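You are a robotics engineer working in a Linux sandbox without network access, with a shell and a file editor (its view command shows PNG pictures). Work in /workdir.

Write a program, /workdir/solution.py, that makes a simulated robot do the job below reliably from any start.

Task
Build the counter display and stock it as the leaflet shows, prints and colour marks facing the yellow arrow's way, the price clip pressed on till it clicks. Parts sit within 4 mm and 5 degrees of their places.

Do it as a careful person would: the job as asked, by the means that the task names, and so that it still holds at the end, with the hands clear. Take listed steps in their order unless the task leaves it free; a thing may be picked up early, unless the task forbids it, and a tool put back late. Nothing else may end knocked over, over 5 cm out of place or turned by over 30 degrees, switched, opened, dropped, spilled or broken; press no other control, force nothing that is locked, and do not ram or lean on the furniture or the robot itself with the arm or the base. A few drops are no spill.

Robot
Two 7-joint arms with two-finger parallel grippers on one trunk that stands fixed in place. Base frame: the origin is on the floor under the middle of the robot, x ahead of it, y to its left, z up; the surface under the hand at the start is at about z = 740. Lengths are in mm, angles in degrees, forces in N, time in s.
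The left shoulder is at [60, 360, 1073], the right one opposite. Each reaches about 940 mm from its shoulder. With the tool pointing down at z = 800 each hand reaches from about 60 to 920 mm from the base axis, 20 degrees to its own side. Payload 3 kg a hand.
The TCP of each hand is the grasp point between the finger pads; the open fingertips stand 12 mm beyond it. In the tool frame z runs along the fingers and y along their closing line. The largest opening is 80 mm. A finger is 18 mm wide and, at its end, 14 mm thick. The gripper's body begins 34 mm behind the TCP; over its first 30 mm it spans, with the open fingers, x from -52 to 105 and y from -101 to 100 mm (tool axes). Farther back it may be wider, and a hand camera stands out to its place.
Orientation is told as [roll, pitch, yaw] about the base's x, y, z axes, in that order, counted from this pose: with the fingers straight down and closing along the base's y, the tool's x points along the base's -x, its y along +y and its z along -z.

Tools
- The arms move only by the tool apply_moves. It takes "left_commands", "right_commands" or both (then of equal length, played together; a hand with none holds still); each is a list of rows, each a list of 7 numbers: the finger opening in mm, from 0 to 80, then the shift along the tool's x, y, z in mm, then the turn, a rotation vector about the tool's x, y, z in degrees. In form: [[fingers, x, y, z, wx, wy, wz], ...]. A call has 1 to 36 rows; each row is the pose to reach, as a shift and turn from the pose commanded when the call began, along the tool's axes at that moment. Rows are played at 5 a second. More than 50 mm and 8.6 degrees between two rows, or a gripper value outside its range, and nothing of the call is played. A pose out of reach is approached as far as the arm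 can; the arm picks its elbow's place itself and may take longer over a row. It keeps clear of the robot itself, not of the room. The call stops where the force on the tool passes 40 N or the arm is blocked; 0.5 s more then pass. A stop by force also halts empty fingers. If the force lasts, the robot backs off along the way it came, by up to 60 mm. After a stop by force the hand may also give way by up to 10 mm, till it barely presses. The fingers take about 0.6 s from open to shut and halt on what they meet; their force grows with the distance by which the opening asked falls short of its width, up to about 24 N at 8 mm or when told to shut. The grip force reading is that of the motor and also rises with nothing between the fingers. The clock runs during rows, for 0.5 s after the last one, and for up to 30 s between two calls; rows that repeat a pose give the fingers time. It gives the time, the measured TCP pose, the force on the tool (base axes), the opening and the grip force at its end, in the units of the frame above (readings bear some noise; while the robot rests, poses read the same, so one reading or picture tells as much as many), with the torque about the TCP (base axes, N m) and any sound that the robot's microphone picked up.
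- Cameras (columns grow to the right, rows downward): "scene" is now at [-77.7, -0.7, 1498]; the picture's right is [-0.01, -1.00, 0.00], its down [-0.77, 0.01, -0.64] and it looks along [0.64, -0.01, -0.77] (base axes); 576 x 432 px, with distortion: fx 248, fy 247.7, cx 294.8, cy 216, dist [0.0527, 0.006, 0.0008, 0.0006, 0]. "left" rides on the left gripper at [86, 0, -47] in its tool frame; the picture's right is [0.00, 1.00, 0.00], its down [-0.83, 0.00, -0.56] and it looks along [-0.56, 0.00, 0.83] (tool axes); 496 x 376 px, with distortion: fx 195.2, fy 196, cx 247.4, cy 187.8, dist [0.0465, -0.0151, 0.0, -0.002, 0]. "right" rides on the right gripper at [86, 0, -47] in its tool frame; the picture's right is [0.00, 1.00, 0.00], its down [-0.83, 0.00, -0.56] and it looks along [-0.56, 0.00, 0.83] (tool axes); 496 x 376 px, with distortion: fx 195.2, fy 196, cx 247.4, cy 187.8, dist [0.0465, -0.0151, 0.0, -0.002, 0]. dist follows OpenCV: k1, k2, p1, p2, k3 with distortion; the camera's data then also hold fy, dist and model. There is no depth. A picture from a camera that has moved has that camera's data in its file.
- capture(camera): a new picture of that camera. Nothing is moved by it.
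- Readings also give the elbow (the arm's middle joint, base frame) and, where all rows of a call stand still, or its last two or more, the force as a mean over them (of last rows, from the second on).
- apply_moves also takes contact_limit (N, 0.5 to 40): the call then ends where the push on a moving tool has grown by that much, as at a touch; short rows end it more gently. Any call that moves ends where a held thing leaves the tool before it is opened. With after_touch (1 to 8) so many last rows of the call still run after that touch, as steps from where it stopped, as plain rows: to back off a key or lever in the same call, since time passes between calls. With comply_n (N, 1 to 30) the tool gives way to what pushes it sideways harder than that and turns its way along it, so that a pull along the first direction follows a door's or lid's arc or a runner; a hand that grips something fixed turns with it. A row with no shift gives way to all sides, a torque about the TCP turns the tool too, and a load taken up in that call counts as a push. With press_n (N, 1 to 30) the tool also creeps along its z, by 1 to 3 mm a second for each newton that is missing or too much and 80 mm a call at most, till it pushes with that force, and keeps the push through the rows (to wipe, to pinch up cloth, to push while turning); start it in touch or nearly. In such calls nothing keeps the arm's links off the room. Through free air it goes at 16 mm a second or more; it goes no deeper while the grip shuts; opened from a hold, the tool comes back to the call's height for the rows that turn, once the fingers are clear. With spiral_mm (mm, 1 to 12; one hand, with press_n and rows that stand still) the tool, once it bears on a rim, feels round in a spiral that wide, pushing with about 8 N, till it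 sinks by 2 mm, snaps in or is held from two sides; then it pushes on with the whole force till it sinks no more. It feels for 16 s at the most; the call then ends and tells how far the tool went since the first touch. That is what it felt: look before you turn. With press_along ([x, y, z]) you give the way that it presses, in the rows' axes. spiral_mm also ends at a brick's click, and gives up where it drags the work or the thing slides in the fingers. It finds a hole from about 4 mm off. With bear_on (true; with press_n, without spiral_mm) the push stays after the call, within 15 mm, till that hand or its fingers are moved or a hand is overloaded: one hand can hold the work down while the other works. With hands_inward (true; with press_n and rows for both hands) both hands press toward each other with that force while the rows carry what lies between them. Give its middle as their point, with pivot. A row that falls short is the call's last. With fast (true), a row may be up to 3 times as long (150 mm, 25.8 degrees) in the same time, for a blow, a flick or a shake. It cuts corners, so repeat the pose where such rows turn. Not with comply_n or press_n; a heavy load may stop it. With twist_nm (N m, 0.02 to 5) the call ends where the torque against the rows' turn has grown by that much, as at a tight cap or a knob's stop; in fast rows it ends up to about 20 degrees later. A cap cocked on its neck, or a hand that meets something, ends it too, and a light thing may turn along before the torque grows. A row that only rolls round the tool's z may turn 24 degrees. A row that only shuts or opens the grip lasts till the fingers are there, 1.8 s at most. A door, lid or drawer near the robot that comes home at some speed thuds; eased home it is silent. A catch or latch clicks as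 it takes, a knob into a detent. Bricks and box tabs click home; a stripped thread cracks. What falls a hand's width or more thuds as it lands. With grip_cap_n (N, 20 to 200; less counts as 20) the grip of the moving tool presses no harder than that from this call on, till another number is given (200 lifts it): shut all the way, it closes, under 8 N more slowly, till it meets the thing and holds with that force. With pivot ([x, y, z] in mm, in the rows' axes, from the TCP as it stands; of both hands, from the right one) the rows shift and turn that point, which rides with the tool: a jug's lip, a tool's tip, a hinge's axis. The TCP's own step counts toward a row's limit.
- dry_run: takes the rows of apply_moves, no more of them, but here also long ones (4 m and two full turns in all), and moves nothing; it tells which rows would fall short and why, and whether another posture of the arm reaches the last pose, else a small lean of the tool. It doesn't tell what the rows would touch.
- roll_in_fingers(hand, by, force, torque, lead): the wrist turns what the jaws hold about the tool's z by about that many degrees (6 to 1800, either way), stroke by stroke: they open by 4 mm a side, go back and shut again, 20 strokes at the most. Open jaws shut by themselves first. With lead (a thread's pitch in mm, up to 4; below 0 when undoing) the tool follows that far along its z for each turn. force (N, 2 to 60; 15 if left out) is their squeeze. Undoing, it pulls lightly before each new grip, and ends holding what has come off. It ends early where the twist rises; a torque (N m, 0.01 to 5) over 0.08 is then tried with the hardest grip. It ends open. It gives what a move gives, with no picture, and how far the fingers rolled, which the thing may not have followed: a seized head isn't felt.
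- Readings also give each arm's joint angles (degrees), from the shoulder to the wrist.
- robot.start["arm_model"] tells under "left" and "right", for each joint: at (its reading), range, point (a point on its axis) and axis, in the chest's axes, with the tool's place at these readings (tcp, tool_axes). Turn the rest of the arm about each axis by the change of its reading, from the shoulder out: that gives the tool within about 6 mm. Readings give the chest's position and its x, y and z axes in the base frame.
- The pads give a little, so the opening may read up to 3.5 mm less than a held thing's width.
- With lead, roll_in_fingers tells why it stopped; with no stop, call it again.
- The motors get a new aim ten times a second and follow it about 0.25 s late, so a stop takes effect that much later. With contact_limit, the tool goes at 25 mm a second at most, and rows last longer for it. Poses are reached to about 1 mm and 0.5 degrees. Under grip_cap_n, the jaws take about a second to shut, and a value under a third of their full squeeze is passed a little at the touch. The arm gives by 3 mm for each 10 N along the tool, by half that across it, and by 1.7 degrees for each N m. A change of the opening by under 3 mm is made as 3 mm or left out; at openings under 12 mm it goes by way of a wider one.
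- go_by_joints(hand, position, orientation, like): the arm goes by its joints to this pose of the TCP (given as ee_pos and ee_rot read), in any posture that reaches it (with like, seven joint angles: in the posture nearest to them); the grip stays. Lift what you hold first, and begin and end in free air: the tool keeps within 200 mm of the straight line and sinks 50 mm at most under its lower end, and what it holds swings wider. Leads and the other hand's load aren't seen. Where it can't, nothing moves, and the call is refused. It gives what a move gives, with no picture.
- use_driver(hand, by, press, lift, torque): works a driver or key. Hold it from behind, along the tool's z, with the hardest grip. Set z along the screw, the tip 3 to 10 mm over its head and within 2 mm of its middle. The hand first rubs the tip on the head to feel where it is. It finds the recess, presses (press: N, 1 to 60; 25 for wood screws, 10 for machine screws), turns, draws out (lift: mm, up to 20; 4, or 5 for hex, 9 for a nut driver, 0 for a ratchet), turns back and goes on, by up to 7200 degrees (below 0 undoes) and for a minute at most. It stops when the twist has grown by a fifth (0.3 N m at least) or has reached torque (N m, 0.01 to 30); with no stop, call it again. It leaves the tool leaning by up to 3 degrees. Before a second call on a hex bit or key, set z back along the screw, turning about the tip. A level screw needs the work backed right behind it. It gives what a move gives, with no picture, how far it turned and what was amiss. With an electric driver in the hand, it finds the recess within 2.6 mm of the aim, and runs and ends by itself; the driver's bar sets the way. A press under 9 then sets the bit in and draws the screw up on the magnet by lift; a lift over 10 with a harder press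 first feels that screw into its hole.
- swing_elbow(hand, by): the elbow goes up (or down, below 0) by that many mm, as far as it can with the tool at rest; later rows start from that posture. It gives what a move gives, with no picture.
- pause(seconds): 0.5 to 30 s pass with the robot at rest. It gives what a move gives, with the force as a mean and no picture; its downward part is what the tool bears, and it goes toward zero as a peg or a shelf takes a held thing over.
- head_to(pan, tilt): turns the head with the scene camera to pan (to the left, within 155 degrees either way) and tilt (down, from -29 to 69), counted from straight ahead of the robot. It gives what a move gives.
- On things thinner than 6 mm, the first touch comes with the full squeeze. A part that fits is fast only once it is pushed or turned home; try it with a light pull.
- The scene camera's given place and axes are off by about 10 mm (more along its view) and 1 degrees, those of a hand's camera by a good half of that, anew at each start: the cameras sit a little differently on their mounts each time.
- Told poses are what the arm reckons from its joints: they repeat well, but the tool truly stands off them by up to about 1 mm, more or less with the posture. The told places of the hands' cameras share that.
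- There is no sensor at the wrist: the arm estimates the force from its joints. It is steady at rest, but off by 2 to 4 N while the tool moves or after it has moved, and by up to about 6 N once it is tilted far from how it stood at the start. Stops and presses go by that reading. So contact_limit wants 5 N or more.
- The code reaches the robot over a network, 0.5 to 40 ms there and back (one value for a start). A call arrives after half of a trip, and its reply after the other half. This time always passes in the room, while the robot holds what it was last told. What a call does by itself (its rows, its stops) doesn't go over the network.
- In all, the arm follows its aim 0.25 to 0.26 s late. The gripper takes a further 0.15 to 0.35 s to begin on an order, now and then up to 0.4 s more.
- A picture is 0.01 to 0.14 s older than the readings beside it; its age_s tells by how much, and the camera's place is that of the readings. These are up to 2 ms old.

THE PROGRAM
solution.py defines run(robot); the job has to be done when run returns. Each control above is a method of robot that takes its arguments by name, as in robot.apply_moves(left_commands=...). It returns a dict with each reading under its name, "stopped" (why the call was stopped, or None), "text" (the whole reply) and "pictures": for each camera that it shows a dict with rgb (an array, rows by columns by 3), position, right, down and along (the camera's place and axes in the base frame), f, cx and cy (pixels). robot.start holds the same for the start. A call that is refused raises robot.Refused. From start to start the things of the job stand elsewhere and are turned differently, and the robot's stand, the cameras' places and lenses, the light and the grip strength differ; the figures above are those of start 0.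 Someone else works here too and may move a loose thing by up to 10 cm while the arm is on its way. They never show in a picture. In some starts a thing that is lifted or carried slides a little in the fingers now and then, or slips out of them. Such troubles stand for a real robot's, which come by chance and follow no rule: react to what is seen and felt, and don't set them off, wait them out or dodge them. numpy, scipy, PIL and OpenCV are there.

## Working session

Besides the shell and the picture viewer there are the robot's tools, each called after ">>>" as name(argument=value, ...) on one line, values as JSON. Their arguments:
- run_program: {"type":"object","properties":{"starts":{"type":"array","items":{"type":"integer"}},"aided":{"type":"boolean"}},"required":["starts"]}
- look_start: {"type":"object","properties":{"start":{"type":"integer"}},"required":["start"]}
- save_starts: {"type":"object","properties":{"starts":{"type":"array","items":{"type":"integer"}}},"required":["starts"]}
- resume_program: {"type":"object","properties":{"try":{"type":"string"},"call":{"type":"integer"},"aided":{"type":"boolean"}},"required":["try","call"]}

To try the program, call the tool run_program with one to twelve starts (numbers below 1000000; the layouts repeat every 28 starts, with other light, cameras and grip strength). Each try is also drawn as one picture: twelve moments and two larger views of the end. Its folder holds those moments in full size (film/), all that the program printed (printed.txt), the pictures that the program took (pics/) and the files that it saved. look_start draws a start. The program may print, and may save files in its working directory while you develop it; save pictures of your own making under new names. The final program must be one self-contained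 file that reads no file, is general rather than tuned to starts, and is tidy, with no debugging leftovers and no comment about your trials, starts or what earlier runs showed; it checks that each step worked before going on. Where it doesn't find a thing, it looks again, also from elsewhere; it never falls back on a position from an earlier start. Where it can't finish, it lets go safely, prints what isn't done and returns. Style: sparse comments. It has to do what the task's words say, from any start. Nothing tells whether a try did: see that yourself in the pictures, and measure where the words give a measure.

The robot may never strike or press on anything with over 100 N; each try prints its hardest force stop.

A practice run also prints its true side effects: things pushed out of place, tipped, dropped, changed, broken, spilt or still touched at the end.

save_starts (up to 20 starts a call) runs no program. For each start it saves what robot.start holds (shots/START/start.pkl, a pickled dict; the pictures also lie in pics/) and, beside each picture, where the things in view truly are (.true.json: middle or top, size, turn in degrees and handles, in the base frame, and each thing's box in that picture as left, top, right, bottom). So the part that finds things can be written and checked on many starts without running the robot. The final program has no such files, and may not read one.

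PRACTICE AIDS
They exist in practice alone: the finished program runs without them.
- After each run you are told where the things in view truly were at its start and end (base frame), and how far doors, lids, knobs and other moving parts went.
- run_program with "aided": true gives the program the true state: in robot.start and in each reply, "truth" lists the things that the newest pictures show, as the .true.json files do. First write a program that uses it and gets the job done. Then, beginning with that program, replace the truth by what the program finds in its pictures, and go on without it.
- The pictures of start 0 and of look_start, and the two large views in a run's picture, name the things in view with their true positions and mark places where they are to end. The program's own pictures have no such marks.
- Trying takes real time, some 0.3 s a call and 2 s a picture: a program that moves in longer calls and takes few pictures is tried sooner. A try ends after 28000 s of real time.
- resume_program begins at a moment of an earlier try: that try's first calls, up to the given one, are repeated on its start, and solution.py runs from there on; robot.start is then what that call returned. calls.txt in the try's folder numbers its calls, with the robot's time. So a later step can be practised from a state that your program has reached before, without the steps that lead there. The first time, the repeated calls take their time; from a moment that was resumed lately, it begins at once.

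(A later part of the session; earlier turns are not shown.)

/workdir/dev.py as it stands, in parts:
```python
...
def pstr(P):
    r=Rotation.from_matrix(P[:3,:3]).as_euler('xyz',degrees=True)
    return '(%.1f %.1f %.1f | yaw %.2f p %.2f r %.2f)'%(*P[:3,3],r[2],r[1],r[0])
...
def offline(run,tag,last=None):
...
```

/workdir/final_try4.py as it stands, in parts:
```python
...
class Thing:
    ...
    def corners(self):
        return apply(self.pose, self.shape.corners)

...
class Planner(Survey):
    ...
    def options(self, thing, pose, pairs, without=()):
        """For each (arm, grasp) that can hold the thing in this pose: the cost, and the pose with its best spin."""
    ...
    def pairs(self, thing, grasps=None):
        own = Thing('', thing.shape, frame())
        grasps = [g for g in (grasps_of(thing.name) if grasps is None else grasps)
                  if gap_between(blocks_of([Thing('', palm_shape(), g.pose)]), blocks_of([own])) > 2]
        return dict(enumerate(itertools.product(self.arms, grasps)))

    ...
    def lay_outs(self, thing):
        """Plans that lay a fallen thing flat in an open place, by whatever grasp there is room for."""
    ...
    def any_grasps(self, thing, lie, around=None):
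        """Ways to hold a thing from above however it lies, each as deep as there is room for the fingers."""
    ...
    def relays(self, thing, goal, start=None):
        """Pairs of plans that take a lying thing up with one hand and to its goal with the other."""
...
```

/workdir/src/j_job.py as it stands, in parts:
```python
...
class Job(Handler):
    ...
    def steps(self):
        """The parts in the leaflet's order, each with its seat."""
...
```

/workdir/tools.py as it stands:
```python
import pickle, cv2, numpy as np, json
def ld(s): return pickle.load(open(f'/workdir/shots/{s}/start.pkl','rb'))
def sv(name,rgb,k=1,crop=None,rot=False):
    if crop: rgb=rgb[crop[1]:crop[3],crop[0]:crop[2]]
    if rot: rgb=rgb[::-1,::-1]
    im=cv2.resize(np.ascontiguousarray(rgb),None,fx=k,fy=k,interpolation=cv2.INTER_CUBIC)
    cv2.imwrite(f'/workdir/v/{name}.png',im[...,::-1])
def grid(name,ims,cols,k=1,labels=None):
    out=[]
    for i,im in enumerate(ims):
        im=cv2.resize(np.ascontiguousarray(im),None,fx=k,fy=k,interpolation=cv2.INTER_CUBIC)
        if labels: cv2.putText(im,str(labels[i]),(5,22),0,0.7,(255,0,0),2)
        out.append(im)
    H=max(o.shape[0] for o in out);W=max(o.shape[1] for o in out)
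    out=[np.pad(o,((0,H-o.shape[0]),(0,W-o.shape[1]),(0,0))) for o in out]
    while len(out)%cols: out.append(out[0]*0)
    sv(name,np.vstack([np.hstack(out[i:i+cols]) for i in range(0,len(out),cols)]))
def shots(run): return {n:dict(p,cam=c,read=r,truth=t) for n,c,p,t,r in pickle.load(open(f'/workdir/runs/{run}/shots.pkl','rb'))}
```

```bash
cd /workdir && cat src/h_plan.py
```

```text
# ---------------------------------------------------------------- choosing how to hold things

Grasp = collections.namedtuple('Grasp', 'pose width opening cost touch', defaults=(False,))
Plan = collections.namedtuple('Plan', 'cost arm grasp pick place')
LEANS = (0, 15, -15, 30, -30, 45, -45)
PUSH_GAP = 7.0


def from_above(places, yaws, width, opening, leans=LEANS, cost=0.0):
    return [Grasp(tool(x, y, z, yaw, lean), width, opening, cost + extra + (lean / 32) ** 2)
            for x, y, z, extra in places for yaw in yaws for lean in leans]


@functools.cache
def grasps_of(name):
    """Ways to hold a part, in its own frame."""
    if name.endswith('wing'):
        return from_above([(0, 63.5, 187, 0), (0, 63.5, 195, 2.5)], (90, -90), 4, 15)
    if name in ('header', 'brace'):
        top = 100 if name == 'header' else 56
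        places = [(x, 0, top - deep, (x / 50) ** 2 + risk) for deep, risk in ((14, 0), (8, 1.2), (2, 5))
                  for x in (0, -20, 20, -40, 40, -60, 55, *((65, -75, 75) if name == 'brace' else ()))]
        return from_above(places, (0, 180), 4, 22, (*LEANS, 8, -8), 0.7) + from_above(places[:5], (0, 180), 4, 34)
    if name == 'topper':
        return from_above([(0, -3.9, 19, 0), (0, -3.9, 24, 2)], (0, 180), 3, 22)
    if name == 'rack':
        return from_above([(x, y, 15, 0) for x in (-50, 50) for y in (17.5, 52.5)], (90, -90), 16, 32, LEANS[:3])
    if name == 'clip':
        return from_above([(x, 0, -2, abs(x) / 6) for x in (0, -12, 12, -24, 24)], (0, 180), 10.6, 26)
    if name.endswith('tier'):
        across = from_above([(x, 0, 23.5, (x / 35) ** 2) for x in (0, -20, 20, -40, 40)], (0, 180), 46, 52, LEANS[:5])
        web = {'cream tier': 28.4, 'serum tier': 42.2, 'lip balm tier': 42.4}[name]
        return across + from_above([(x, 0, 24, 0) for x in (-33, 33)], (90, -90), web, web + 9, (0, 8, -8), 20)
    width, depth, height = SIZES[name.split(' ', 1)[1]]
    sides = [(90, width), (-90, width), (0, depth), (180, depth)] if 'serum' not in name else [(0, 17.8)]
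    most = 7.5 if 'serum' in name else 11
    ways = [(lean, deep, 0) for lean in (0, 9, -9, 18, -18, 30, -30) for deep in (most, 4.5)]
    ways += [(lean, most, back) for lean in (40, -40, 50, -50) for back in (0, 5, 9)]
    return [Grasp(tool(0, 0, height - deep, yaw, lean) @ frame(0, 0, -back), size, size + 14,
                  ((lean + 8) / 32) ** 2 + back / 6 + (most - deep) / 4) for yaw, size in sides for lean, deep, back in ways]


def lying_grasps(face_up):
    """Ways to hold the price clip by its width: by its whole face, or by the lip on its back."""
    side, width = (frame(0, 2.3, -11.5, roll=90), 23) if face_up else (frame(0, -1.2, -7.25, roll=-90), 14.5)
    return [Grasp(side @ tool(x, 0, tip_depth(lean), yaw, lean), width, width + 8, (lean / 25) ** 2 + (46 - abs(x)) / 15,
                  not face_up) for x in (-46, 46, -36, 36) for yaw in (0, 180) for lean in LEANS[:5]]


def pressing_grasps(thing):
    """Ways to set both fingertips on a lying thing, one behind the other along its length."""
    middle = apply(thing.pose, [0, 0, -7.25]) if thing.name == 'clip' else thing.middle
    top = inv(thing.pose) @ frame(*middle[:2], thing.corners[:, 2].max(), thing.bearing)
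    turns = range(-75, 91, 15) if thing.name == 'topper' else (0, 3, -3, 6, -6, 10, -10)
    xs = [x for x in (0, -15, 15, -30, 30) if abs(x) < thing.shape.radius - 26]
    return [Grasp(top @ tool(x, 0, 0, yaw + turn, lean) @ frame(9 * np.sign(lean), 0, -12), 24, 24,
                  (lean / 25) ** 2 + abs(x) / 30 + min(abs(turn), 10) / 20)
            for x, yaw, turn, lean in itertools.product(xs, (90, -90), turns, (0, 5, -5, 12, -12, 22, -22, 35, -35))]


def pushing_grasps(way):
    """Ways to set the shut fingers before one end of the header."""
    return from_above([(-way * (137 + PUSH_GAP), 0, 98, 4)], (90, -90), 0, 0)


def handles_of(name):
    """Blocks of a part that the fingers can span, each with the axis along which they close, some with a turn."""
    if name.endswith('wing'):
        return [((-2, 2, 54.1, 72.9, 140, 168), 1), ((-2, 2, -29.5, -9.5, 0, 98), 0), ((-2, 2, -93, 94, 0, 36), 0),
                ((-2, 2, -8, 4, 0, 72), 2), ((-2, 2, 19.5, 39.5, 110, 129), 1), ((-2, 2, -29.5, -9.5, 74, 93), 1),
                ((-2, 2, -58, -45, 0, 36), 2), ((-2, 2, 54.1, 72.9, 40, 200), 0)]
    if name in ('header', 'brace'):
        edges = ((-95, 95, -2, 2, 0, 56), 2) if name == 'brace' else ((87, 123, -2, 2, 93, 105), 0)
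        return [((-123, 123, -2, 2, 0, 100 if name == 'header' else 56), 1), edges]
    if name == 'topper':
        return [*(((-27.8, 27.8, -5.4, -2.4, -4, 4), 0, 0, pitch) for pitch in range(0, 180, 15)),
                ((-10, 10, 0, 5.5, -25, -2), 0), ((-22, 22, -5.4, -2.4, 2, 22), 1)]
    if name == 'clip':
        return [((-55, 55, -5.3, -2.2, -23, 0), 2), ((-55, 55, 2.2, 5.3, -14.5, 0), 2), ((-55, 55, -5.3, 5.3, -14.5, 0), 1)]
    if name.endswith('tier'):
        return [((-105, 105, -23, 23, 0, 26), axis) for axis in (1, 2)]
    width, depth, height = np.multiply(SIZES[name.split(' ', 1)[1]], [0.5, 0.5, 1])
    if name.endswith('serum'):
        return [((-4, 4, -13.8, 13.8, 0, 52), 1)]
    return [((-width, width, -depth, depth, 0, height), axis) for axis in range(2 + (height < 75))]


def way_up(pose):
    """The steepest way out of a grasp that keeps the fingers beside what they span."""
    way = UP - pose[2, 1] * pose[:3, 1]
    return way / np.linalg.norm(way)


def tip_depth(lean):
    return 12 * np.cos(np.radians(lean)) + 9 * abs(np.sin(np.radians(lean)))


def spins_of(thing, pose):
    """The turns about its own axis that make no difference to a thing, as far as they keep its y level."""
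    if not thing.round:
        return [frame()]
    return [frame(yaw=heading(pose[2, :2]) + yaw) for yaw in range(0, 360, 30 if abs(pose[2, 2]) > 0.99 else 180)]


class Planner(Survey):
    """Chooses hands and grasps that are free and in reach at both ends of a move."""

    def access(self, arm, pose, opening, obstacles):
        """The cost of coming down to a hand pose; infinite if that can't be done."""
        spare = np.hypot(*(apply(pose, [0, 0, -150]) - self.other(arm).shoulder)[:2]) - 205
        if pose[2, 2] > -0.55 or abs(pose[2, 1]) > 0.65 or spare < 1:
            return np.inf
        gap = self.clearance(arm, [pose], obstacles, opening)
        if gap < 1.2:
            return np.inf
        over = shifted(pose, 55 * way_up(pose))
        joints, strain = arm.posture(pose)
        strain = max(strain, arm.posture(over)[1])
        if strain > 4 or self.clearance(arm, [pose, over], obstacles, opening, enough=1.2) < 1.2:
            return np.inf
        room = gap_between(blocks_of([arm.forearm(joints)]), obstacles)
        if room < -3:
            return np.inf
        crossing = max(0, -pose[1, 3] * arm.side - 50) / 150
        failed = sum(6 * (apart(pose, miss)[0] < 12 and apart(pose, miss)[1] < 20) for miss in arm.misses)
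        return strain + 3 / gap + (40 / spare) ** 2 + max(0, 30 - room) / 10 + crossing + failed + 8 * abs(pose[2, 1])

    def options(self, thing, pose, pairs, without=()):
        """For each (arm, grasp) that can hold the thing in this pose: the cost, and the pose with its best spin."""
        obstacles = self.obstacles(thing, *without)
        out = {}
        for number, (arm, grasp) in pairs.items():
            cost, best = min(((self.access(arm, pose @ spin @ grasp.pose, grasp.opening, obstacles), pose @ spin)
                              for spin in spins_of(thing, pose)), key=lambda option: option[0])
            if cost < np.inf:
                out[number] = cost, best
        return out

    def pairs(self, thing, grasps=None):
        own = Thing('', thing.shape, frame())
        grasps = [g for g in (grasps_of(thing.name) if grasps is None else grasps)
                  if gap_between(blocks_of([Thing('', palm_shape(), g.pose)]), blocks_of([own])) > 2]
        return dict(enumerate(itertools.product(self.arms, grasps)))

    def plans(self, thing, goal, grasps=None, start=None):
        """Ways to take a thing straight to a goal, the best first."""
        pairs = self.pairs(thing, grasps)
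        picks = self.options(thing, thing.pose if start is None else start, pairs)
        places = self.options(thing, goal, {n: pairs[n] for n in picks})
        return sorted((Plan(picks[n][0] + places[n][0] + pairs[n][1].cost, *pairs[n], picks[n][1], places[n][1])
                       for n in places), key=lambda plan: plan.cost)

    def feasible(self, thing, plan, hover=30):
        """Whether there is a free way for the whole of a plan, and the arm can follow it. Without hover the thing slides."""
        arm, grasp = plan.arm, plan.grasp
        pick, place = plan.pick @ grasp.pose, plan.place @ grasp.pose
        there = next(self.routes(arm, arm.aim, shifted(pick, 50 * way_up(pick)), self.around(arm), grasp.opening), None)
        onward = self.routes(arm, raised(pick, 10), raised(place, hover), self.around(arm, thing), grasp.width,
                             (thing, inv(grasp.pose))) if hover else [[]]
        return there and any(self.in_reach(arm, [*there, pick, *way, place]) for way in itertools.islice(onward, 2))

    def choose(self, thing, plans, hover=30):
        """The first plan that works out; a twisted arm is straightened for it."""
        first, second = ([plan for plan in plans if (plan.arm is plans[0].arm) == same] for same in (True, False))
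        for plan in first[:4] + second[:4] + first[4:16:2] + second[4:16:2]:
            self.park(self.other(plan.arm))
            if plan.arm.wound > 35:
                self.park(plan.arm)
            if self.feasible(thing, plan, hover):
                log('  plan',thing.name,plan.arm.name,'%.1f'%plan.cost,pstr(plan.grasp.pose@DOWN),'of',len(plans))
                return plan
        return None

    def bare(self, place, radius=55):
        """Whether the first pictures showed nothing but table top around a place."""
        points = np.c_[np.vstack([circle(*place, radius, 12), circle(*place, radius / 2, 6)]), np.full(18, TABLE)]
        for view in self.overviews:
            pixels = view.project(points)
            fits = agreement(logarithm(view.sample(pixels[None])[0]), logarithm(PALETTE[MATERIAL['table']]))
            if view.inside(pixels).all() and np.percentile(fits, 15) > 0.45:
                return True
        return False

    def free_spots(self, thing):
        """Places on the table with room for a hand around them, the nearest first."""
        obstacles = blocks_of([t for t in self.things if t is not thing])
        room = Shape([box(-1, 1, -1, 1, 0, 130, 'hand')])
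        places = np.mgrid[330:900:40, -640:640:40].reshape(2, -1).T
        places = list(places[within(self.table, places, thing.shape.radius + 25)])
        places.sort(key=lambda p: np.linalg.norm(p - thing.middle[:2]) + 0.7 * np.linalg.norm(p - self.base.middle[:2]))
        need = max(thing.shape.radius + 25, 70)
        for place in places:
            if gap_between(blocks_of([Thing('', room, frame(*place, TABLE))]), obstacles, 200) > need and self.bare(place):
                yield frame(*place, TABLE)

    def by_way_of(self, thing, goal, stops):
        """Plans that set a thing down upright at one of the stops, from where another grasp can take it to its goal."""
        pairs = self.pairs(thing)
        picks, places = self.options(thing, thing.pose, pairs), self.options(thing, goal, pairs)
        plans = []
        for count, stop in enumerate(stops):
            if not picks or (len(plans) > 6 and count > 16) or count > 120:
                break
            best = sorted(picks, key=lambda n: picks[n][0] + pairs[n][1].cost)[:10]
            firsts = self.options(thing, stop, {n: pairs[n] for n in best})
            best = sorted(places, key=lambda n: places[n][0] + pairs[n][1].cost)[:14]
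            seconds = self.options(thing, stop, {n: pairs[n] for n in best}) if firsts else {}
            onward = min((seconds[n][0] + places[n][0] + pairs[n][1].cost for n in seconds), default=None)
            if seconds:
                plans += [Plan(picks[n][0] + firsts[n][0] + pairs[n][1].cost + onward, *pairs[n], picks[n][1], firsts[n][1])
                          for n in firsts]
        return sorted(plans, key=lambda plan: plan.cost)

    def lay_outs(self, thing):
        """Plans that lay a fallen thing flat in an open place, by whatever grasp there is room for."""
        start = thing.pose @ spins_of(thing, thing.pose)[0]
        pairs = self.pairs(thing, self.any_grasps(thing, start))
        picks = self.options(thing, start, pairs)
        pairs = {n: pairs[n] for n in sorted(picks, key=lambda n: picks[n][0] + pairs[n][1].cost)[:12]}
        rest = max(lying(thing.shape, (0, 0), (180, 0), *ON_SIDES), key=lambda rest: rest[2, :3] @ start[2, :3])
        rest = shifted(rest, -apply(rest, thing.shape.middle) * [1, 1, 0])
        ahead = heading((start @ inv(rest))[:, 0])
        plans = []
        for spot, turn in itertools.product(itertools.islice(self.free_spots(thing), 12 * bool(pairs)), (0, 45, -45)):
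            place = spot @ frame(yaw=ahead + turn) @ rest
            plans += [Plan(picks[n][0] + cost + pairs[n][1].cost + abs(turn) / 90, *pairs[n], picks[n][1], place)
                      for n, (cost, _) in self.options(thing, raised(place, 3), pairs).items()]
        return sorted(plans, key=lambda plan: plan.cost)

    def meeting(self, giver, first, taker, second):
        """The best pose in the air, with its cost, for two hands to hold a thing at once by these grasps."""
        way = [second.pose @ frame(0, 0, -back) for back in (0, 20, 40)]
        givers = blocks_of([giver.hand(first.pose, first.opening), giver.hand(first.pose @ frame(0, 0, -25), first.opening)])
        gap = gap_between(givers, blocks_of([taker.hand(pose, second.opening) for pose in way]))
        if gap < 5:
            return np.inf, None
        down, across = first.pose[:3, 2] + second.pose[:3, 2], (second.pose[:3, 2] - first.pose[:3, 2]) * giver.side
        level = np.eye(4)
        level[:3, :3] = Rotation.align_vectors([-UP, [0, 1, 0]], [down, across])[0].as_matrix()
        options = [(np.inf, None)]
        for x, yaw, pitch in itertools.product((480, 580), (0, 20, -20), (0, -20)):
            pose = frame(x, 0, 1010, yaw, pitch) @ level
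            strain = giver.posture(pose @ first.pose)[1] + taker.posture(pose @ second.pose)[1]
            options.append((strain + 15 / gap + abs(yaw) / 100, pose))
        return min(options, key=lambda option: option[0])

    def any_grasps(self, thing, lie, around=None):
        """Ways to hold a thing from above however it lies, each as deep as there is room for the fingers."""
        around = around or [self.bench, *(t for t in self.things if t is not thing)]
        obstacles, grasps = blocks_of([*around, thing.at(lie)]), []
        for block, axis, *turned in handles_of(thing.name):
            pose = lie @ frame(0, 0, 0, *turned)
            low, high = np.reshape(block, (3, 2)).T
            size, closing = high - low, pose[:3, axis]
            if abs(closing[2]) > 0.6:
                continue
            spots = [[(a + b) / 2] if i == axis or b - a < 30 else np.linspace(a + 10, b - 10, int(b - a) // 32 + 2)
                     for i, (a, b) in enumerate(zip(low, high))]
            opening = min(80, size[axis] + 11)
            for spot, side, lean in itertools.product(itertools.product(*spots), (1, -1), (0, 15, -15, 28, -28, 42, -42)):
                turn = tool(0, 0, 0, heading(side * closing) - 90, 0, np.degrees(np.arcsin(side * closing[2])))
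                hand = shifted(turn @ frame(pitch=lean), apply(pose, spot))
                reach = 12 + abs(hand[:3, 2] @ pose[:3, :3]) @ np.minimum(size / 2, 10)
                for hold in np.arange(min(reach, 18), 2, -1.5):
                    backed = hand @ frame(0, 0, hold - reach)
                    if self.clearance(self.left, [backed], obstacles, opening) > 1.3:
                        off = np.hypot(*(apply(lie, thing.shape.middle) - hand[:3, 3])[:2])
                        cost = (lean / 32) ** 2 + 12 / hold + (off / 70) ** 2
                        grasps.append(Grasp(inv(lie) @ backed, size[axis], opening, cost, hold < 4.5))
                        break
        return grasps

    def first_grasps(self, thing, pose, around=None):
        if thing is self.clip and not thing.askew:
            return lying_grasps(pose[2, 1] < 0)
        return self.any_grasps(thing, pose, around)

    def relays(self, thing, goal, start=None):
        """Pairs of plans that take a lying thing up with one hand and to its goal with the other."""
        start = thing.pose if start is None else start
        start = start @ spins_of(thing, start)[0]
        firsts, seconds = self.pairs(thing, self.first_grasps(thing, start)), self.pairs(thing)
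        picks = self.options(thing, start, firsts)
        places = self.options(thing, goal, seconds) if picks else {}
        pairs = sorted((picks[m][0] + firsts[m][1].cost + places[n][0] + seconds[n][1].cost, m, n)
                       for m in picks for n in places if firsts[m][0] is not seconds[n][0])
        found = []
        for cost, m, n in pairs[:12000]:
            if len(found) > 7 and cost + 2 > found[4][0].cost:
                break
            extra, pose = self.meeting(*firsts[m], *seconds[n])
            if extra < 6:
                cost += extra
                found.append((Plan(cost, *firsts[m], picks[m][1], pose), Plan(cost, *seconds[n], pose, places[n][1])))
                found.sort(key=lambda relay: relay[0].cost)
        return found

    def drags(self, thing, goal):
        """Plans that draw a lying thing over the top it lies on, to where it can be taken up."""
        obstacles = self.obstacles(thing)
        level = self.bench.at(at_height(self.bench.pose, self.floor(thing.middle[None, :2])[0]))
        pairs = self.pairs(thing, pressing_grasps(thing))
        takes = self.pairs(thing, self.first_grasps(thing, thing.pose, [level]))
        starts = self.options(thing, thing.pose, pairs)
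        starts = {n: starts[n][0] + pairs[n][1].cost for n in starts}
        pairs = {n: pairs[n] for n in sorted(starts, key=starts.get)[:16]}

        def gap(shift):
            return gap_between(blocks_of([thing.at(shifted(thing.pose, shift + 4 * UP))]), obstacles)

        plans = []
        for far, side, turn in itertools.product(range(30, 200, 10), (0, 180), (0, 6, -6, 14, -14, 30, -30, 60, -60, 90)):
            way = frame(yaw=thing.bearing + side + turn)
            end = shifted(thing.pose, far * way[:3, 0])
            under = thing.middle + apply(way, [(0, 0, 0), (far + 20, 0, 0), (far, 15, 0), (far, -15, 0)])
            if (len(plans) > 20 or np.ptp(self.floor(under[:, :2])) or not within(self.table, under).all()
                    or min(gap(d * way[:3, 0]) for d in range(far, 0, -8)) < min(2, gap(0) - 0.5)):
                continue
            picks = self.options(thing, shifted(thing.pose, (0.9 * far - 5) * way[:3, 0]), takes)
            if not picks:
                continue
            cost = min(picks[n][0] + takes[n][1].cost for n in picks) + far / 100 + abs(turn) / 60
            found = [Plan(starts[n] + last + 2 * cost, *pairs[n], thing.pose, end)
                     for n, (last, _) in self.options(thing, end, pairs).items() if self.clearance(
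                         pairs[n][0], [pose @ pairs[n][1].pose for pose in (thing.pose, end)], obstacles, 24) > 2]
            if found and self.relays(thing, goal, end):
                plans += sorted(found, key=lambda plan: plan.cost)[:3]
        return sorted(plans, key=lambda plan: plan.cost)
```

```bash
cd /workdir && grep -n -E "^#(24[4-9]|25[0-9]|26[0-9]) " runs/059_start213/log.txt | grep -v dry | cut -c1-200; grep -n "def swing_out" -A22 src/*.py | cut -c1-170; cat devrun.py | head -80
```

```text
375:#244 capture left -> p048
380:#246 apply r t436 n16 [431.0, -571.0, 1139.2] [0.2, 0.0, 0.3] w 79.8 F [0.0, 0.4, 0.0]  
382:#248 apply l t441 n19 [458.5, 497.2, 1112.2] [-30.7, 0.1, 0.1] w 14.7 F [1.4, -1.0, 0.2]  
383:#249 apply l t442 n5 [430.1, 570.0, 1140.2] [-0.2, -0.1, 0.0] w 14.7 F [1.8, -0.3, 0.8]  
386:#251 apply l t443 n2 [430.1, 569.7, 1140.3] [-0.3, -0.1, 0.0] w 14.7 F [1.8, -0.6, 0.8] {'grip_cap_n': 200} 
388:#253 apply l t445 n8 [537.2, 389.9, 986.1] [4.6, 0.0, 0.3] w 14.7 F [0.8, -0.2, 0.3]  
389:#254 capture left -> p049
391:#255 apply l t446 n1 [537.2, 390.0, 962.7] [4.5, 0.0, -0.1] w 14.7 F [0.8, 0.0, 0.3]  
392:#256 apply l t450 n17 [537.4, 390.5, 936.1] [4.6, 0.0, -0.2] w 14.7 F [1.1, 0.7, 1.1] {'contact_limit': 8} 
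393:#257 apply l t452 n2 [537.4, 390.5, 936.1] [4.6, 0.0, -0.2] w 3.8 F [1.1, 0.9, 1.0]  
394:#258 apply l t453 n4 [537.1, 390.5, 950.2] [4.6, -0.1, -0.1] w 3.8 F [0.8, -0.2, 0.1] {'contact_limit': 20} 
396:#260 apply l t455 n9 [537.0, 390.7, 1090.6] [4.6, 0.0, -0.2] w 3.8 F [1.5, -0.1, -0.1]  
399:#262 apply l t457 n7 [451.8, 635.4, 1100.0] [35.9, 0.0, -0.1] w 0.0 F [1.1, -0.1, 0.7]  stopped in row 7 (left hand): the held thing left the tool; the commanded pose is now the  heard: thud
400:#263 pause r t458 n0 [431.1, -570.7, 1139.2] [0.2, 0.0, 0.2] w 79.8 F [0.1, -0.1, -0.5] {'seconds': 0.5} 
403:#265 apply l t461 n10 [405.7, 597.9, 989.5] [0.0, 23.8, -0.1] w 0.0 F [0.4, 0.1, 1.2]  
404:#266 apply l t462 n2 [405.6, 597.9, 989.6] [0.1, 23.8, -0.1] w 80.0 F [0.4, 0.1, 1.2]  
405:#267 capture left -> p050
407:#269 apply l t466 n12 [402.3, 603.3, 989.0] [75.0, 24.0, 0.5] w 80.0 F [0.7, -0.4, 0.0]  
src/f_cell.py:201:    def swing_out(self, arm):
src/f_cell.py-202-        """Takes a hand with its load up and round to its own side."""
src/f_cell.py-203-        about = frame(*arm.shoulder[:2])
src/f_cell.py-204-        turn = frame(yaw=35 * arm.side - heading(arm.aim[:3, 3] - arm.shoulder))
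src/f_cell.py-205-        self.travel(arm, arm.eased(about @ turn @ inv(about) @ at_height(arm.aim, 1100)))
src/f_cell.py-206-
src/f_cell.py-207-    def raise_elbow(self, arm):
src/f_cell.py-208-        try:
src/f_cell.py-209-            self.note(self.robot.swing_elbow(hand=arm.name, by=200))
src/f_cell.py-210-        except self.robot.Refused:
src/f_cell.py-211-            pass
src/f_cell.py-212-
src/f_cell.py-213-    def gap_to_other(self, arm, poses):
src/f_cell.py-214-        """How near a hand, its load and its forearm come to the other arm in these poses."""
src/f_cell.py-215-        mine = [arm.hand(pose, 80) for pose in poses] + [arm.held.at(pose @ arm.grip) for pose in poses if arm.held]
src/f_cell.py-216-        mine += [arm.forearm(joints) for joints, _ in map(arm.posture, poses) if joints is not None]
src/f_cell.py-217-        return gap_between(blocks_of(mine), blocks_of(self.body(self.other(arm))))
src/f_cell.py-218-
src/f_cell.py-219-    def make_room(self, arm, poses):
src/f_cell.py-220-        if self.gap_to_other(arm, poses) < 18:
src/f_cell.py-221-            self.park(self.other(arm))
src/f_cell.py-222-
src/f_cell.py-223-    def park(self, arm, first=True):


# ---- dev wrapper
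import warnings; warnings.filterwarnings('ignore','Gimbal')
import pickle as _pk, time as _tm
np.set_printoptions(precision=1,suppress=True,linewidth=200)
_LOG=open('log.txt','a')
def log(*a): print(*a,file=_LOG,flush=True)
def pstr(P):
    r=Rotation.from_matrix(P[:3,:3]).as_euler('xyz',degrees=True)
    return '(%.1f %.1f %.1f | %.1f %.1f %.1f)'%(*P[:3,3],r[2],r[1],r[0])
class Spy:
    def __init__(s,r): s.r=r; s.start=r.start; s.Refused=r.Refused; s.n=0; s.last=r.start; s.np=0
    def fill(s):
        s.start=dict(s.start,pictures={h:s.r.capture(camera=h)['pictures'][h] for h in('left','right')}); return s
    def __getattr__(s,name):
        f=getattr(s.r,name)
        def g(**kw):
            t=_tm.time(); o=f(**kw); s.n+=1
            if name=='capture':
                p=dict(o['pictures'][kw['camera']]); p['rgb']=np.array(p['rgb']); p['cam']=kw['camera']; p['truth']=o.get('truth')
                p['read']={k:v for k,v in s.last.items() if k not in('pictures','text','truth')}
                _pk.dump(p,open('p%03d.pkl'%s.np,'wb')); log('#%d capture %s -> p%03d'%(s.n,kw['camera'],s.np)); s.np+=1
            elif name=='dry_run': log('#%d dry'%s.n,o['text'][:150].replace('\n',' '))
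            else:
                s.last=o; h=kw.get('hand') or ('left' if 'left_commands' in kw else 'right')
                snd=[l for l in o['text'].split('\n') if l.startswith('heard')]
                log('#%d %s %s t%.0f n%d'%(s.n,name[:5],h[0],o['time'],len(kw.get(h+'_commands',[]))),o[h+'_ee_pos'],o[h+'_ee_rot'][::-1],'w',o[h+'_grip_width'],'F',o[h+'_wrist_force'],{k:v for k,v in kw.items() if 'commands' not in k and k not in('position','orientation','like')} or '',(o['stopped'] or '')[:STOPLEN],*snd)
            return o
        return g
STOPLEN=90
```

```bash
cd /workdir && cat dev.py | head -70; cat devstate.py x3.py; ls runs/059_start213/state*
```

```text
import warnings; warnings.filterwarnings('ignore','Gimbal')
import glob, pickle, time, json
from tools import sv, grid, shots, ld
for f in sorted(glob.glob('/workdir/src/[a-y]_*.py')): exec(compile(open(f).read(),f,'exec'))
np.set_printoptions(precision=2,suppress=True,linewidth=170)
T0=ConvexHull(rectangle(200,1000,-750,750))
def tpose(r,h): return frame(*r[h+'_ee_pos'],*r[h+'_ee_rot'][::-1])@DOWN
def mkview(p,mount=None,read=None,cam=None,table=None):
    r=read or p['read']; cam=cam or p['cam']
    hands=[Thing(h,hand_shape(round(r[h+'_grip_width'])),tpose(r,h)) for h in('left','right')]
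    return View(p,cam,np.eye(4) if mount is None else mount,hands,table or T0)
def overlay(v,things,others=(),k=2,crop=None,flip=True):
    e=Edges(v,things,[o for o in others if o not in things],3,2.0)
    im=cv2.resize(np.clip(v.image,0,255).astype('u1'),None,fx=k,fy=k,interpolation=cv2.INTER_CUBIC)
    m=(e.strength*np.exp(-.5*(e.place/.8)**2)).max(1,initial=0)
    for p,q in zip(e.pixels,m): cv2.circle(im,tuple(int(round(c)) for c in (p+.5)*k-.5),0 if k<3 else 1,(0,255,0) if q>.3 else (255,0,0),-1)
    if crop is not None: im=im[int(crop[1]*k):int(crop[3]*k),int(crop[0]*k):int(crop[2]*k)]
    return im[::-1,::-1] if flip and v.camera!='scene' else im
def render(v,things):
    px=np.mgrid[0:v.size[1],0:v.size[0]].reshape(2,-1).T[:,::-1].astype(float)
    d,o,m,f=cast(v.pose[:3,3],v.rays(px),things+v.hands)
    return shade(m,f).reshape(v.size[1],v.size[0],3).astype('u1'),m.reshape(v.size[::-1]),f[:,2].reshape(v.size[::-1])
def pstr(P):
    r=Rotation.from_matrix(P[:3,:3]).as_euler('xyz',degrees=True)
    return '(%.1f %.1f %.1f | yaw %.2f p %.2f r %.2f)'%(*P[:3,3],r[2],r[1],r[0])
def fitdims(builder,kw,things,views,others,iters=3,prior=1.5):
    """fit builder's keyword dims given poses"""
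    kw=dict(kw); names=list(kw)
    for it in range(iters):
        sh=[builder(i,**kw) for i in range(len(things))]
        for t,s in zip(things,sh): t.shape=s
        sets=[Edges(v,things,[o for o in others if o not in things],4,2.5) for v in views]
        J=[]
        alt=[[builder(i,**dict(kw,**{n:kw[n]+ (.002 if abs(kw[n])<1 and kw[n]!=0 else .05)})) for i in range(len(things))] for n in names]
        for e in sets:
            j=np.zeros((len(e.owner),len(names)))
            for i,t in enumerate(things):
                r=e.owner==i
                for k in range(len(names)):
                    en=alt[k][i].ends[e.edge[r]]; P=en[:,0]+e.share[r,None]*(en[:,1]-en[:,0])
                    j[r,k]=((e.view.project(apply(t.pose,P))-e.pixels[r])*e.normal[r]).sum(1)/.05*prior
            J.append(j)
        st,m,inf=settle(np.vstack(J),np.vstack([e.strength for e in sets]),np.vstack([e.place for e in sets]),np.zeros(len(names)),np.zeros(len(names)),3)
        for n,s in zip(names,st): kw[n]+=s*prior*(.04 if abs(kw[n])<1 and kw[n]!=0 else 1)
    for i,t in enumerate(things): t.shape=builder(i,**kw)
    print(things[0].name,', '.join('%s=%.2f(%.2f)'%(n,kw[n],s) for n,s in zip(names,np.sqrt(np.diag(np.linalg.inv(inf)))*prior)),'match %.2f'%m.mean())
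    return kw
def defaults(f):
    import inspect
    return {k:p.default for k,p in inspect.signature(f).parameters.items() if p.default is not inspect._empty}
LOG=[]
def log(*a): LOG.append(' '.join(map(str,a)))
class Fake:
    class Refused(Exception): pass
    def __init__(s,st): s.start=st
    def dry_run(s,**k): return {'text':''}
def truth(s): return json.load(open(f'/workdir/shots/{s%28}/pics/000_scene.true.json'))['things']
def off(P,mid,T,name):
    c=[t for t in T if t['name']==name]; m=apply(P,mid)
    if not c: return None
    t=min(c,key=lambda t:np.linalg.norm(m-t['centre'])); return np.r_[m-t['centre'],wrap(heading(P[:,0])-t['yaw'])]
def pics(run): return [pickle.load(open(f,'rb')) for f in sorted(glob.glob(f'/workdir/runs/{run}/p[0-9]*.pkl'))]
def pic(run,i): return pickle.load(open(f'/workdir/runs/{run}/p{i:03d}.pkl','rb'))
def show(run,idx,cols=4,k=.7,name='a'): grid(name,[pic(run,i)['rgb'][::-1,::-1] for i in idx],cols,k,labels=list(idx))

def offline(run,tag,last=None):
    run=sorted(glob.glob(f'/workdir/runs/{run}*'))[0]
    st=pickle.load(open(f'{run}/state_{tag}.pkl','rb')); s0=ld(0)
    start={**s0,**st.get('last',{}),**(last or {})}
    J=Job(Fake(start))
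import os,traceback
def save_state(J,tag):
    st=dict(bench=J.bench.pose,table=J.table,n=J.robot.n,np=J.robot.np,things=[(t.name,t.pose,t.host and t.host.name,t.play,t.sure,t.askew) for t in J.things],arms=[(a.mount,a.camera,a.asked,a.aim,a.moves) for a in J.arms],
            last={k:v for k,v in J.robot.last.items() if k not in('pictures','truth')},model=J.robot.start['arm_model'],held=[(a.held and a.held.name,a.grip,getattr(a,'width',0)) for a in J.arms],
            over=[(v.image,v.pose) for v in getattr(J,'overviews',[])])
    _pk.dump(st,open('state_%s.pkl'%tag,'wb'))
def load_state(J,path):
    st=_pk.load(open(path,'rb'))
    for n,p,h,pl,*su in st['things']: J.put(J.part[n],p,h and J.part[h],pl); J.part[n].sure,J.part[n].askew=(su+[False,False])[:2]
    L=J.part['leaflet']
    if L.pose[2,2]>.99: L.pose=L.pose@frame(0,0,5,roll=-30.7)
    for a,s in zip(J.arms,st['arms']): a.mount,a.camera,a.asked,a.aim,a.moves=s
    J.robot.n=st['n']; J.overviews=[]; J.bench.pose=frame(*J.tray.pose[:2,3]-[228,0],TABLE); J.table=ConvexHull(np.maximum(st["table"].points,[J.tray.pose[0,3]-208,-np.inf]))
    for a,(im,p) in zip(J.arms,st['over']):
        v=View(J.robot.start['pictures'][a.name],a.name,np.eye(4),[],J.table); v.image,v.pose=im,p; J.overviews.append(v)

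_sight=Job.sight
def _sight2(J,arm,hosts,views):
    d=dict(np=J.robot.np,nv=len(views),cams=[v.camera for v in views],arm=arm.name,held=arm.held.name,hosts=[h.name for h in hosts],grip=arm.grip,poses=[a.pose for a in J.arms],joints=[a.joints for a in J.arms],
        things=[(t.name,t.pose,t.host and t.host.name,t.play) for t in J.things],shape=(arm.held.shape.high-arm.held.shape.low)/(arm.held.usual.high-arm.held.usual.low))
    r=_sight(J,arm,hosts,views); d['after']={t.name:t.pose for t in J.things}
    _pk.dump(d,open('sight_%03d.pkl'%d['np'],'wb')); return r
Job.sight=_sight2
def run(robot):
    J=Job(Spy(robot).fill() if RESUME else Spy(robot))
    try:
        if RESUME: load_state(J,'/workdir/runs/%s/state_%d.pkl'%RESUME); J.robot.n+=2
        else: J.survey()
        for i,(thing,seat) in enumerate(J.steps()):
            if RESUME and i<RESUME[1]: continue
            if i>STOP: break
            save_state(J,i); log('== step',i,thing.name,'call',J.robot.n)
            J.install(thing,seat)
        else:
            save_state(J,50); log('== step 50 inspect call',J.robot.n)
            log('NOTE inspect',[t.name for t in J.inspect()])
            J.stand_down(); log('DONE')
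    except Exception as e: log('FAIL',repr(e),' < '.join('%s:%d'%(f.name,f.lineno) for f in traceback.extract_tb(e.__traceback__)[::-1])); save_state(J,99)
runs/059_start213/state_0.pkl
runs/059_start213/state_1.pkl
runs/059_start213/state_2.pkl
runs/059_start213/state_99.pkl
```

View /workdir/runs/059_start213/film.png

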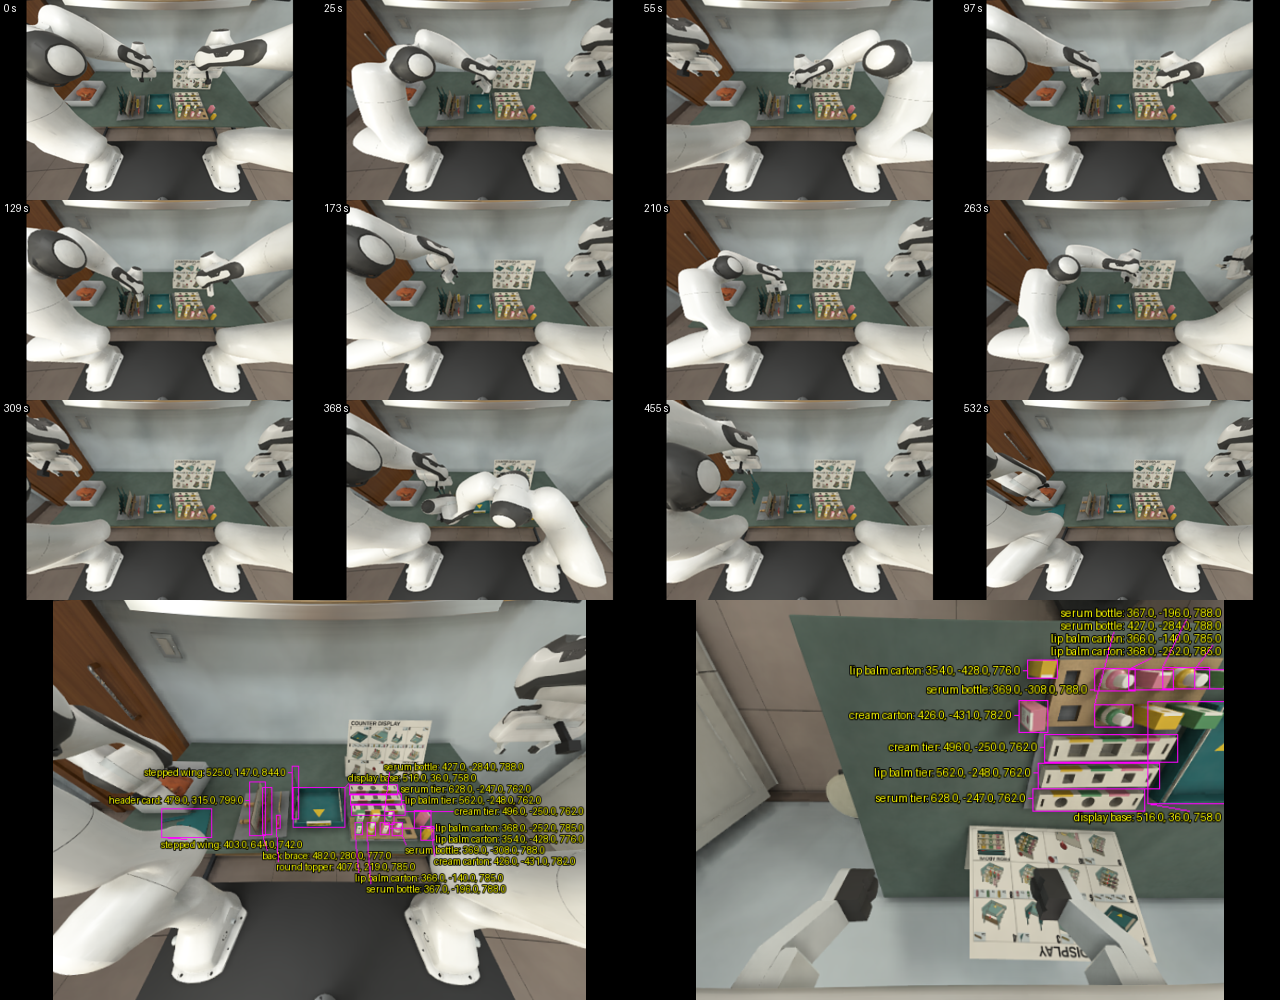

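```bash
cd /workdir && sed -n 70,100p dev.py; cat > t64.py <<'E'
from dev import *
J=offline('059_start213',99)
w=J.part['far wing']; print(pstr(w.pose),w.askew,w.sure,w.host, w.corners.min(0),w.corners.max(0))
seat=[s for t,s in J.steps() if t is w][0]; goal=seat.goal()
g=J.any_grasps(w,w.pose); print(len(g))
firsts=J.pairs(w,g); picks=J.options(w,w.pose,firsts); print('picks',len(picks),set(firsts[n][0].name for n in picks))
seconds=J.pairs(w); places=J.options(w,goal,seconds); print('places',[(seconds[n][0].name,round(places[n][0],1)) for n in places])
t=time.time(); print(len(J.relays(w,goal)),time.time()-t)
print(len(J.lay_outs(w)))
print(J.table.points.min(0),J.table.points.max(0))
E
python t64.py
```

```text
    J=Job(Fake(start))
    for n,p,h,pl,*su in st['things']: J.put(J.part[n],p,h and J.part[h],pl); J.part[n].askew=(su+[False,False])[1]
    L=J.part['leaflet']
    if L.pose[2,2]>.99: L.pose=L.pose@frame(0,0,5,roll=-30.7)
    for a,s in zip(J.arms,st['arms']): a.mount,a.camera,a.asked,a.aim,a.moves=s
    for a,(n,g,w) in zip(J.arms,st.get('held',[])): a.held,a.grip,a.width=n and J.part[n],g,w
    J.overviews=[]; J.table=st.get('table',J.table); J.bench.pose=frame(*J.tray.pose[:2,3]-[228,0],TABLE); J.table=ConvexHull(np.maximum(J.table.points,[J.tray.pose[0,3]-208,-np.inf]))
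    for a,(im,p) in zip(J.arms,st['over']):
        v=View(s0['pictures'][a.name],a.name,np.eye(4),[],J.table); v.image,v.pose=im,p; J.overviews.append(v)
    return J
def sight_state(run,n):
    """J, arm, hosts, views, truth for a dumped sight"""
    run=sorted(glob.glob(f'/workdir/runs/{run}*'))[0]; d=pickle.load(open(f'{run}/sight_{n:03d}.pkl','rb')); J=offline(run.split('/')[-1],0); J.things=[]
    for nm,p,h,pl in d['things']: J.put(J.part[nm],p,h and J.part[h],pl)
    arm=getattr(J,d['arm']); views=[]
    for a,p,j in zip(J.arms,d['poses'],d['joints']): a.pose,a.joints=p,j
    arm.held,arm.grip=J.part[d['held']],d['grip']
    if abs(d['shape']-1).max()>1e-6: arm.held.shape=joined((arm.held.usual,np.diag([*d['shape'],1])))
    for i in range(n-d['nv'],n):
        p=pickle.load(open(f'{run}/p{i:03d}.pkl','rb'))
        for a in J.arms: a.opening=p['read'][a.name+'_grip_width']
        a=getattr(J,p['cam']); o=J.other(a); views.append(View(p,a.name,a.mount,[a.hand(),o.hand(),o.forearm(o.joints)],J.table))
    return J,arm,[J.part[h] for h in d['hosts']],views,p['truth'],d
def zoom(v,things,others,at,w=60,k=4):
    c=v.project(at); x0,y0=int(np.clip(c[0]-w,0,v.size[0]-2*w)),int(np.clip(c[1]-w,0,v.size[1]-2*w))
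    return overlay(v,things,others,k,(x0,y0,x0+2*w,y0+2*w))
(425.9 546.4 742.0 | yaw 0.00 p -90.00 r -76.68) False True None [326.99 524.93 740.  ] [517.26 757.79 744.  ]
0
picks 0 set()
places [('left', np.float64(0.2)), ('left', np.float64(0.2)), ('left', np.float64(0.3)), ('left', np.float64(0.3)), ('left', np.float64(0.4)), ('left', np.float64(1.5)), ('left', np.float64(0.2)), ('left', np.float64(0.3)), ('left', np.float64(0.2)), ('left', np.float64(0.4)), ('left', np.float64(0.3)), ('left', np.float64(0.7)), ('left', np.float64(0.2)), ('left', np.float64(0.2)), ('left', np.float64(0.3)), ('left', np.float64(0.3)), ('left', np.float64(0.4)), ('left', np.float64(1.4)), ('left', np.float64(0.2)), ('left', np.float64(0.3)), ('left', np.float64(0.2)), ('left', np.float64(0.4)), ('left', np.float64(0.3)), ('left', np.float64(0.7)), ('right', np.float64(0.1)), ('right', np.float64(0.1)), ('right', np.float64(0.1)), ('right', np.float64(0.1)), ('right', np.float64(0.4)), ('right', np.float64(0.1)), ('right', np.float64(3.8)), ('right', np.float64(0.1)), ('right', np.float64(0.1)), ('right', np.float64(0.1)), ('right', np.float64(0.4)), ('right', np.float64(0.1)), ('right', np.float64(1.1)), ('right', np.float64(0.1)), ('right', np.float64(0.1)), ('right', np.float64(0.1)), ('right', np.float64(0.1)), ('right', np.float64(0.1)), ('right', np.float64(0.4)), ('right', np.float64(0.1)), ('right', np.float64(0.1)), ('right', np.float64(0.1)), ('right', np.float64(0.1)), ('right', np.float64(0.3)), ('right', np.float64(0.1)), ('right', np.float64(1.1)), ('right', np.float64(0.1))]
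0 0.14796876907348633
0
[ 294.15 -870.38] [1166.73  966.15]
```

```bash
cd /workdir && grep -l -E "(wing|brace|header) has left the fingers" runs/*/log.txt | while read f; do echo $f; grep -v "^#" $f | grep -E -A14 "(wing|brace|header) has left the fingers" | grep -E "left the|found|plan|TROUBLE" | cut -c1-130 | head -5; done; grep -n "def clearance" -A22 src/f_cell.py
```

```text
runs/035_start1/log.txt
  MOVED the near wing has left the fingers
  found near wing 2187 0.32 0.52 (456.7 322.5 749.3 | -95.3 -0.1 -0.6) askew
  found near wing 858 0.17 0.41 (457.8 322.1 750.8 | -95.0 -0.1 -0.2) askew
  plan near wing left 1.2 (0.0 63.5 187.0 | 90.0 0.0 0.0) of 36
  MOVED the far wing has left the fingers
runs/035_start11/log.txt
  MOVED the near wing has left the fingers
  found near wing 6764 0.62 0.64 (400.6 273.1 761.2 | -89.4 24.1 -0.1) askew
  found near wing 4651 0.55 0.63 (400.6 273.3 761.1 | -89.5 24.1 -0.0) askew
  plan near wing left 3.6 (0.0 63.5 187.0 | 90.0 0.0 0.0) of 54
  MOVED the far wing has left the fingers
runs/035_start26/log.txt
  MOVED the near wing has left the fingers
runs/035_start5/log.txt
  MOVED the near wing has left the fingers
  found near wing 2404 0.19 0.51 (659.1 330.1 748.9 | -98.9 -2.7 0.2) askew
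runs/035_start6/log.txt
  MOVED the near wing has left the fingers
  found near wing 1328 0.28 0.42 (579.1 368.7 748.9 | -89.7 4.9 -0.5) askew
runs/035_start9/log.txt
  MOVED the near wing has left the fingers
runs/036_start5/log.txt
  MOVED the near wing has left the fingers
  found near wing 913 0.13 0.42 (669.2 327.8 749.5 | -98.8 -4.4 0.2) askew
  found near wing 967 0.24 0.40 (669.3 327.9 748.9 | -98.7 -4.3 0.1) askew
runs/036_start6/log.txt
  MOVED the near wing has left the fingers
  found near wing 2610 0.50 0.49 (589.0 368.6 761.3 | -89.6 23.3 -0.3) askew
  found near wing 2302 0.45 0.46 (588.8 368.5 762.2 | -89.6 23.2 -0.2) askew
  plan near wing left 3.6 (0.0 63.5 187.0 | -90.0 0.0 0.0) of 39
  MOVED the far wing has left the fingers
runs/036_start9/log.txt
  MOVED the near wing has left the fingers
  found near wing 5226 0.63 0.60 (372.0 381.4 761.9 | -94.7 24.2 0.3) askew
  found near wing 3938 0.60 0.58 (371.7 381.5 761.8 | -94.7 24.3 0.1) askew
  plan near wing left 5.1 (0.0 63.5 187.0 | -90.0 0.0 0.0) of 46
  MOVED the far wing has left the fingers
runs/059_start213/log.txt
  MOVED the far wing has left the fingers
  found far wing 9434 0.87 0.80 (425.9 546.1 742.0 | 0.0 -90.0 -76.9) 
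  found far wing 16222 0.83 0.76 (425.9 546.4 742.0 | 0.0 -90.0 -76.7) 
  TROUBLE there is no way to take the far wing
  found far wing 8846 0.85 0.74 (426.1 546.2 742.0 | 0.0 -90.0 -76.8) 
100:    def clearance(self, arm, poses, obstacles, opening=None, load=None, enough=-np.inf):
101-        """The least gap of a hand and its load, a (thing, grip), on the way through some poses."""
102-        least, skip = np.inf, 0
103-        for pose in [poses[0], *arm.steps(poses, 5.0, 2.0)]:
104-            skip -= 1
105-            if skip < 0:
106-                moving = [arm.hand(pose, opening)] + ([load[0].at(pose @ load[1])] if load else [])
107-                gap = gap_between(blocks_of(moving), obstacles)
108-                least, skip = min(least, gap), int((gap - 12) / 8)
109-                if least < enough:
110-                    break
111-        return least
112-
113-    def elbow_room(self, arm, joints):
114-        return gap_between(blocks_of([arm.forearm(joints)]), self.obstacles(arm.held))
115-
116-    def routes(self, arm, start, goal, obstacles, opening=None, load=None):
117-        """Free ways between two poses: straight, or up, across and down, or else grown at random from both ends."""
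118-        def free(need, *poses):
119-            return self.clearance(arm, poses, obstacles, opening, load, need) >= need
120-
121-        def passable(*way):
122-            postures = (arm.posture(pose)[0] for pose in arm.steps([way[0], *way], 70, 35))
```

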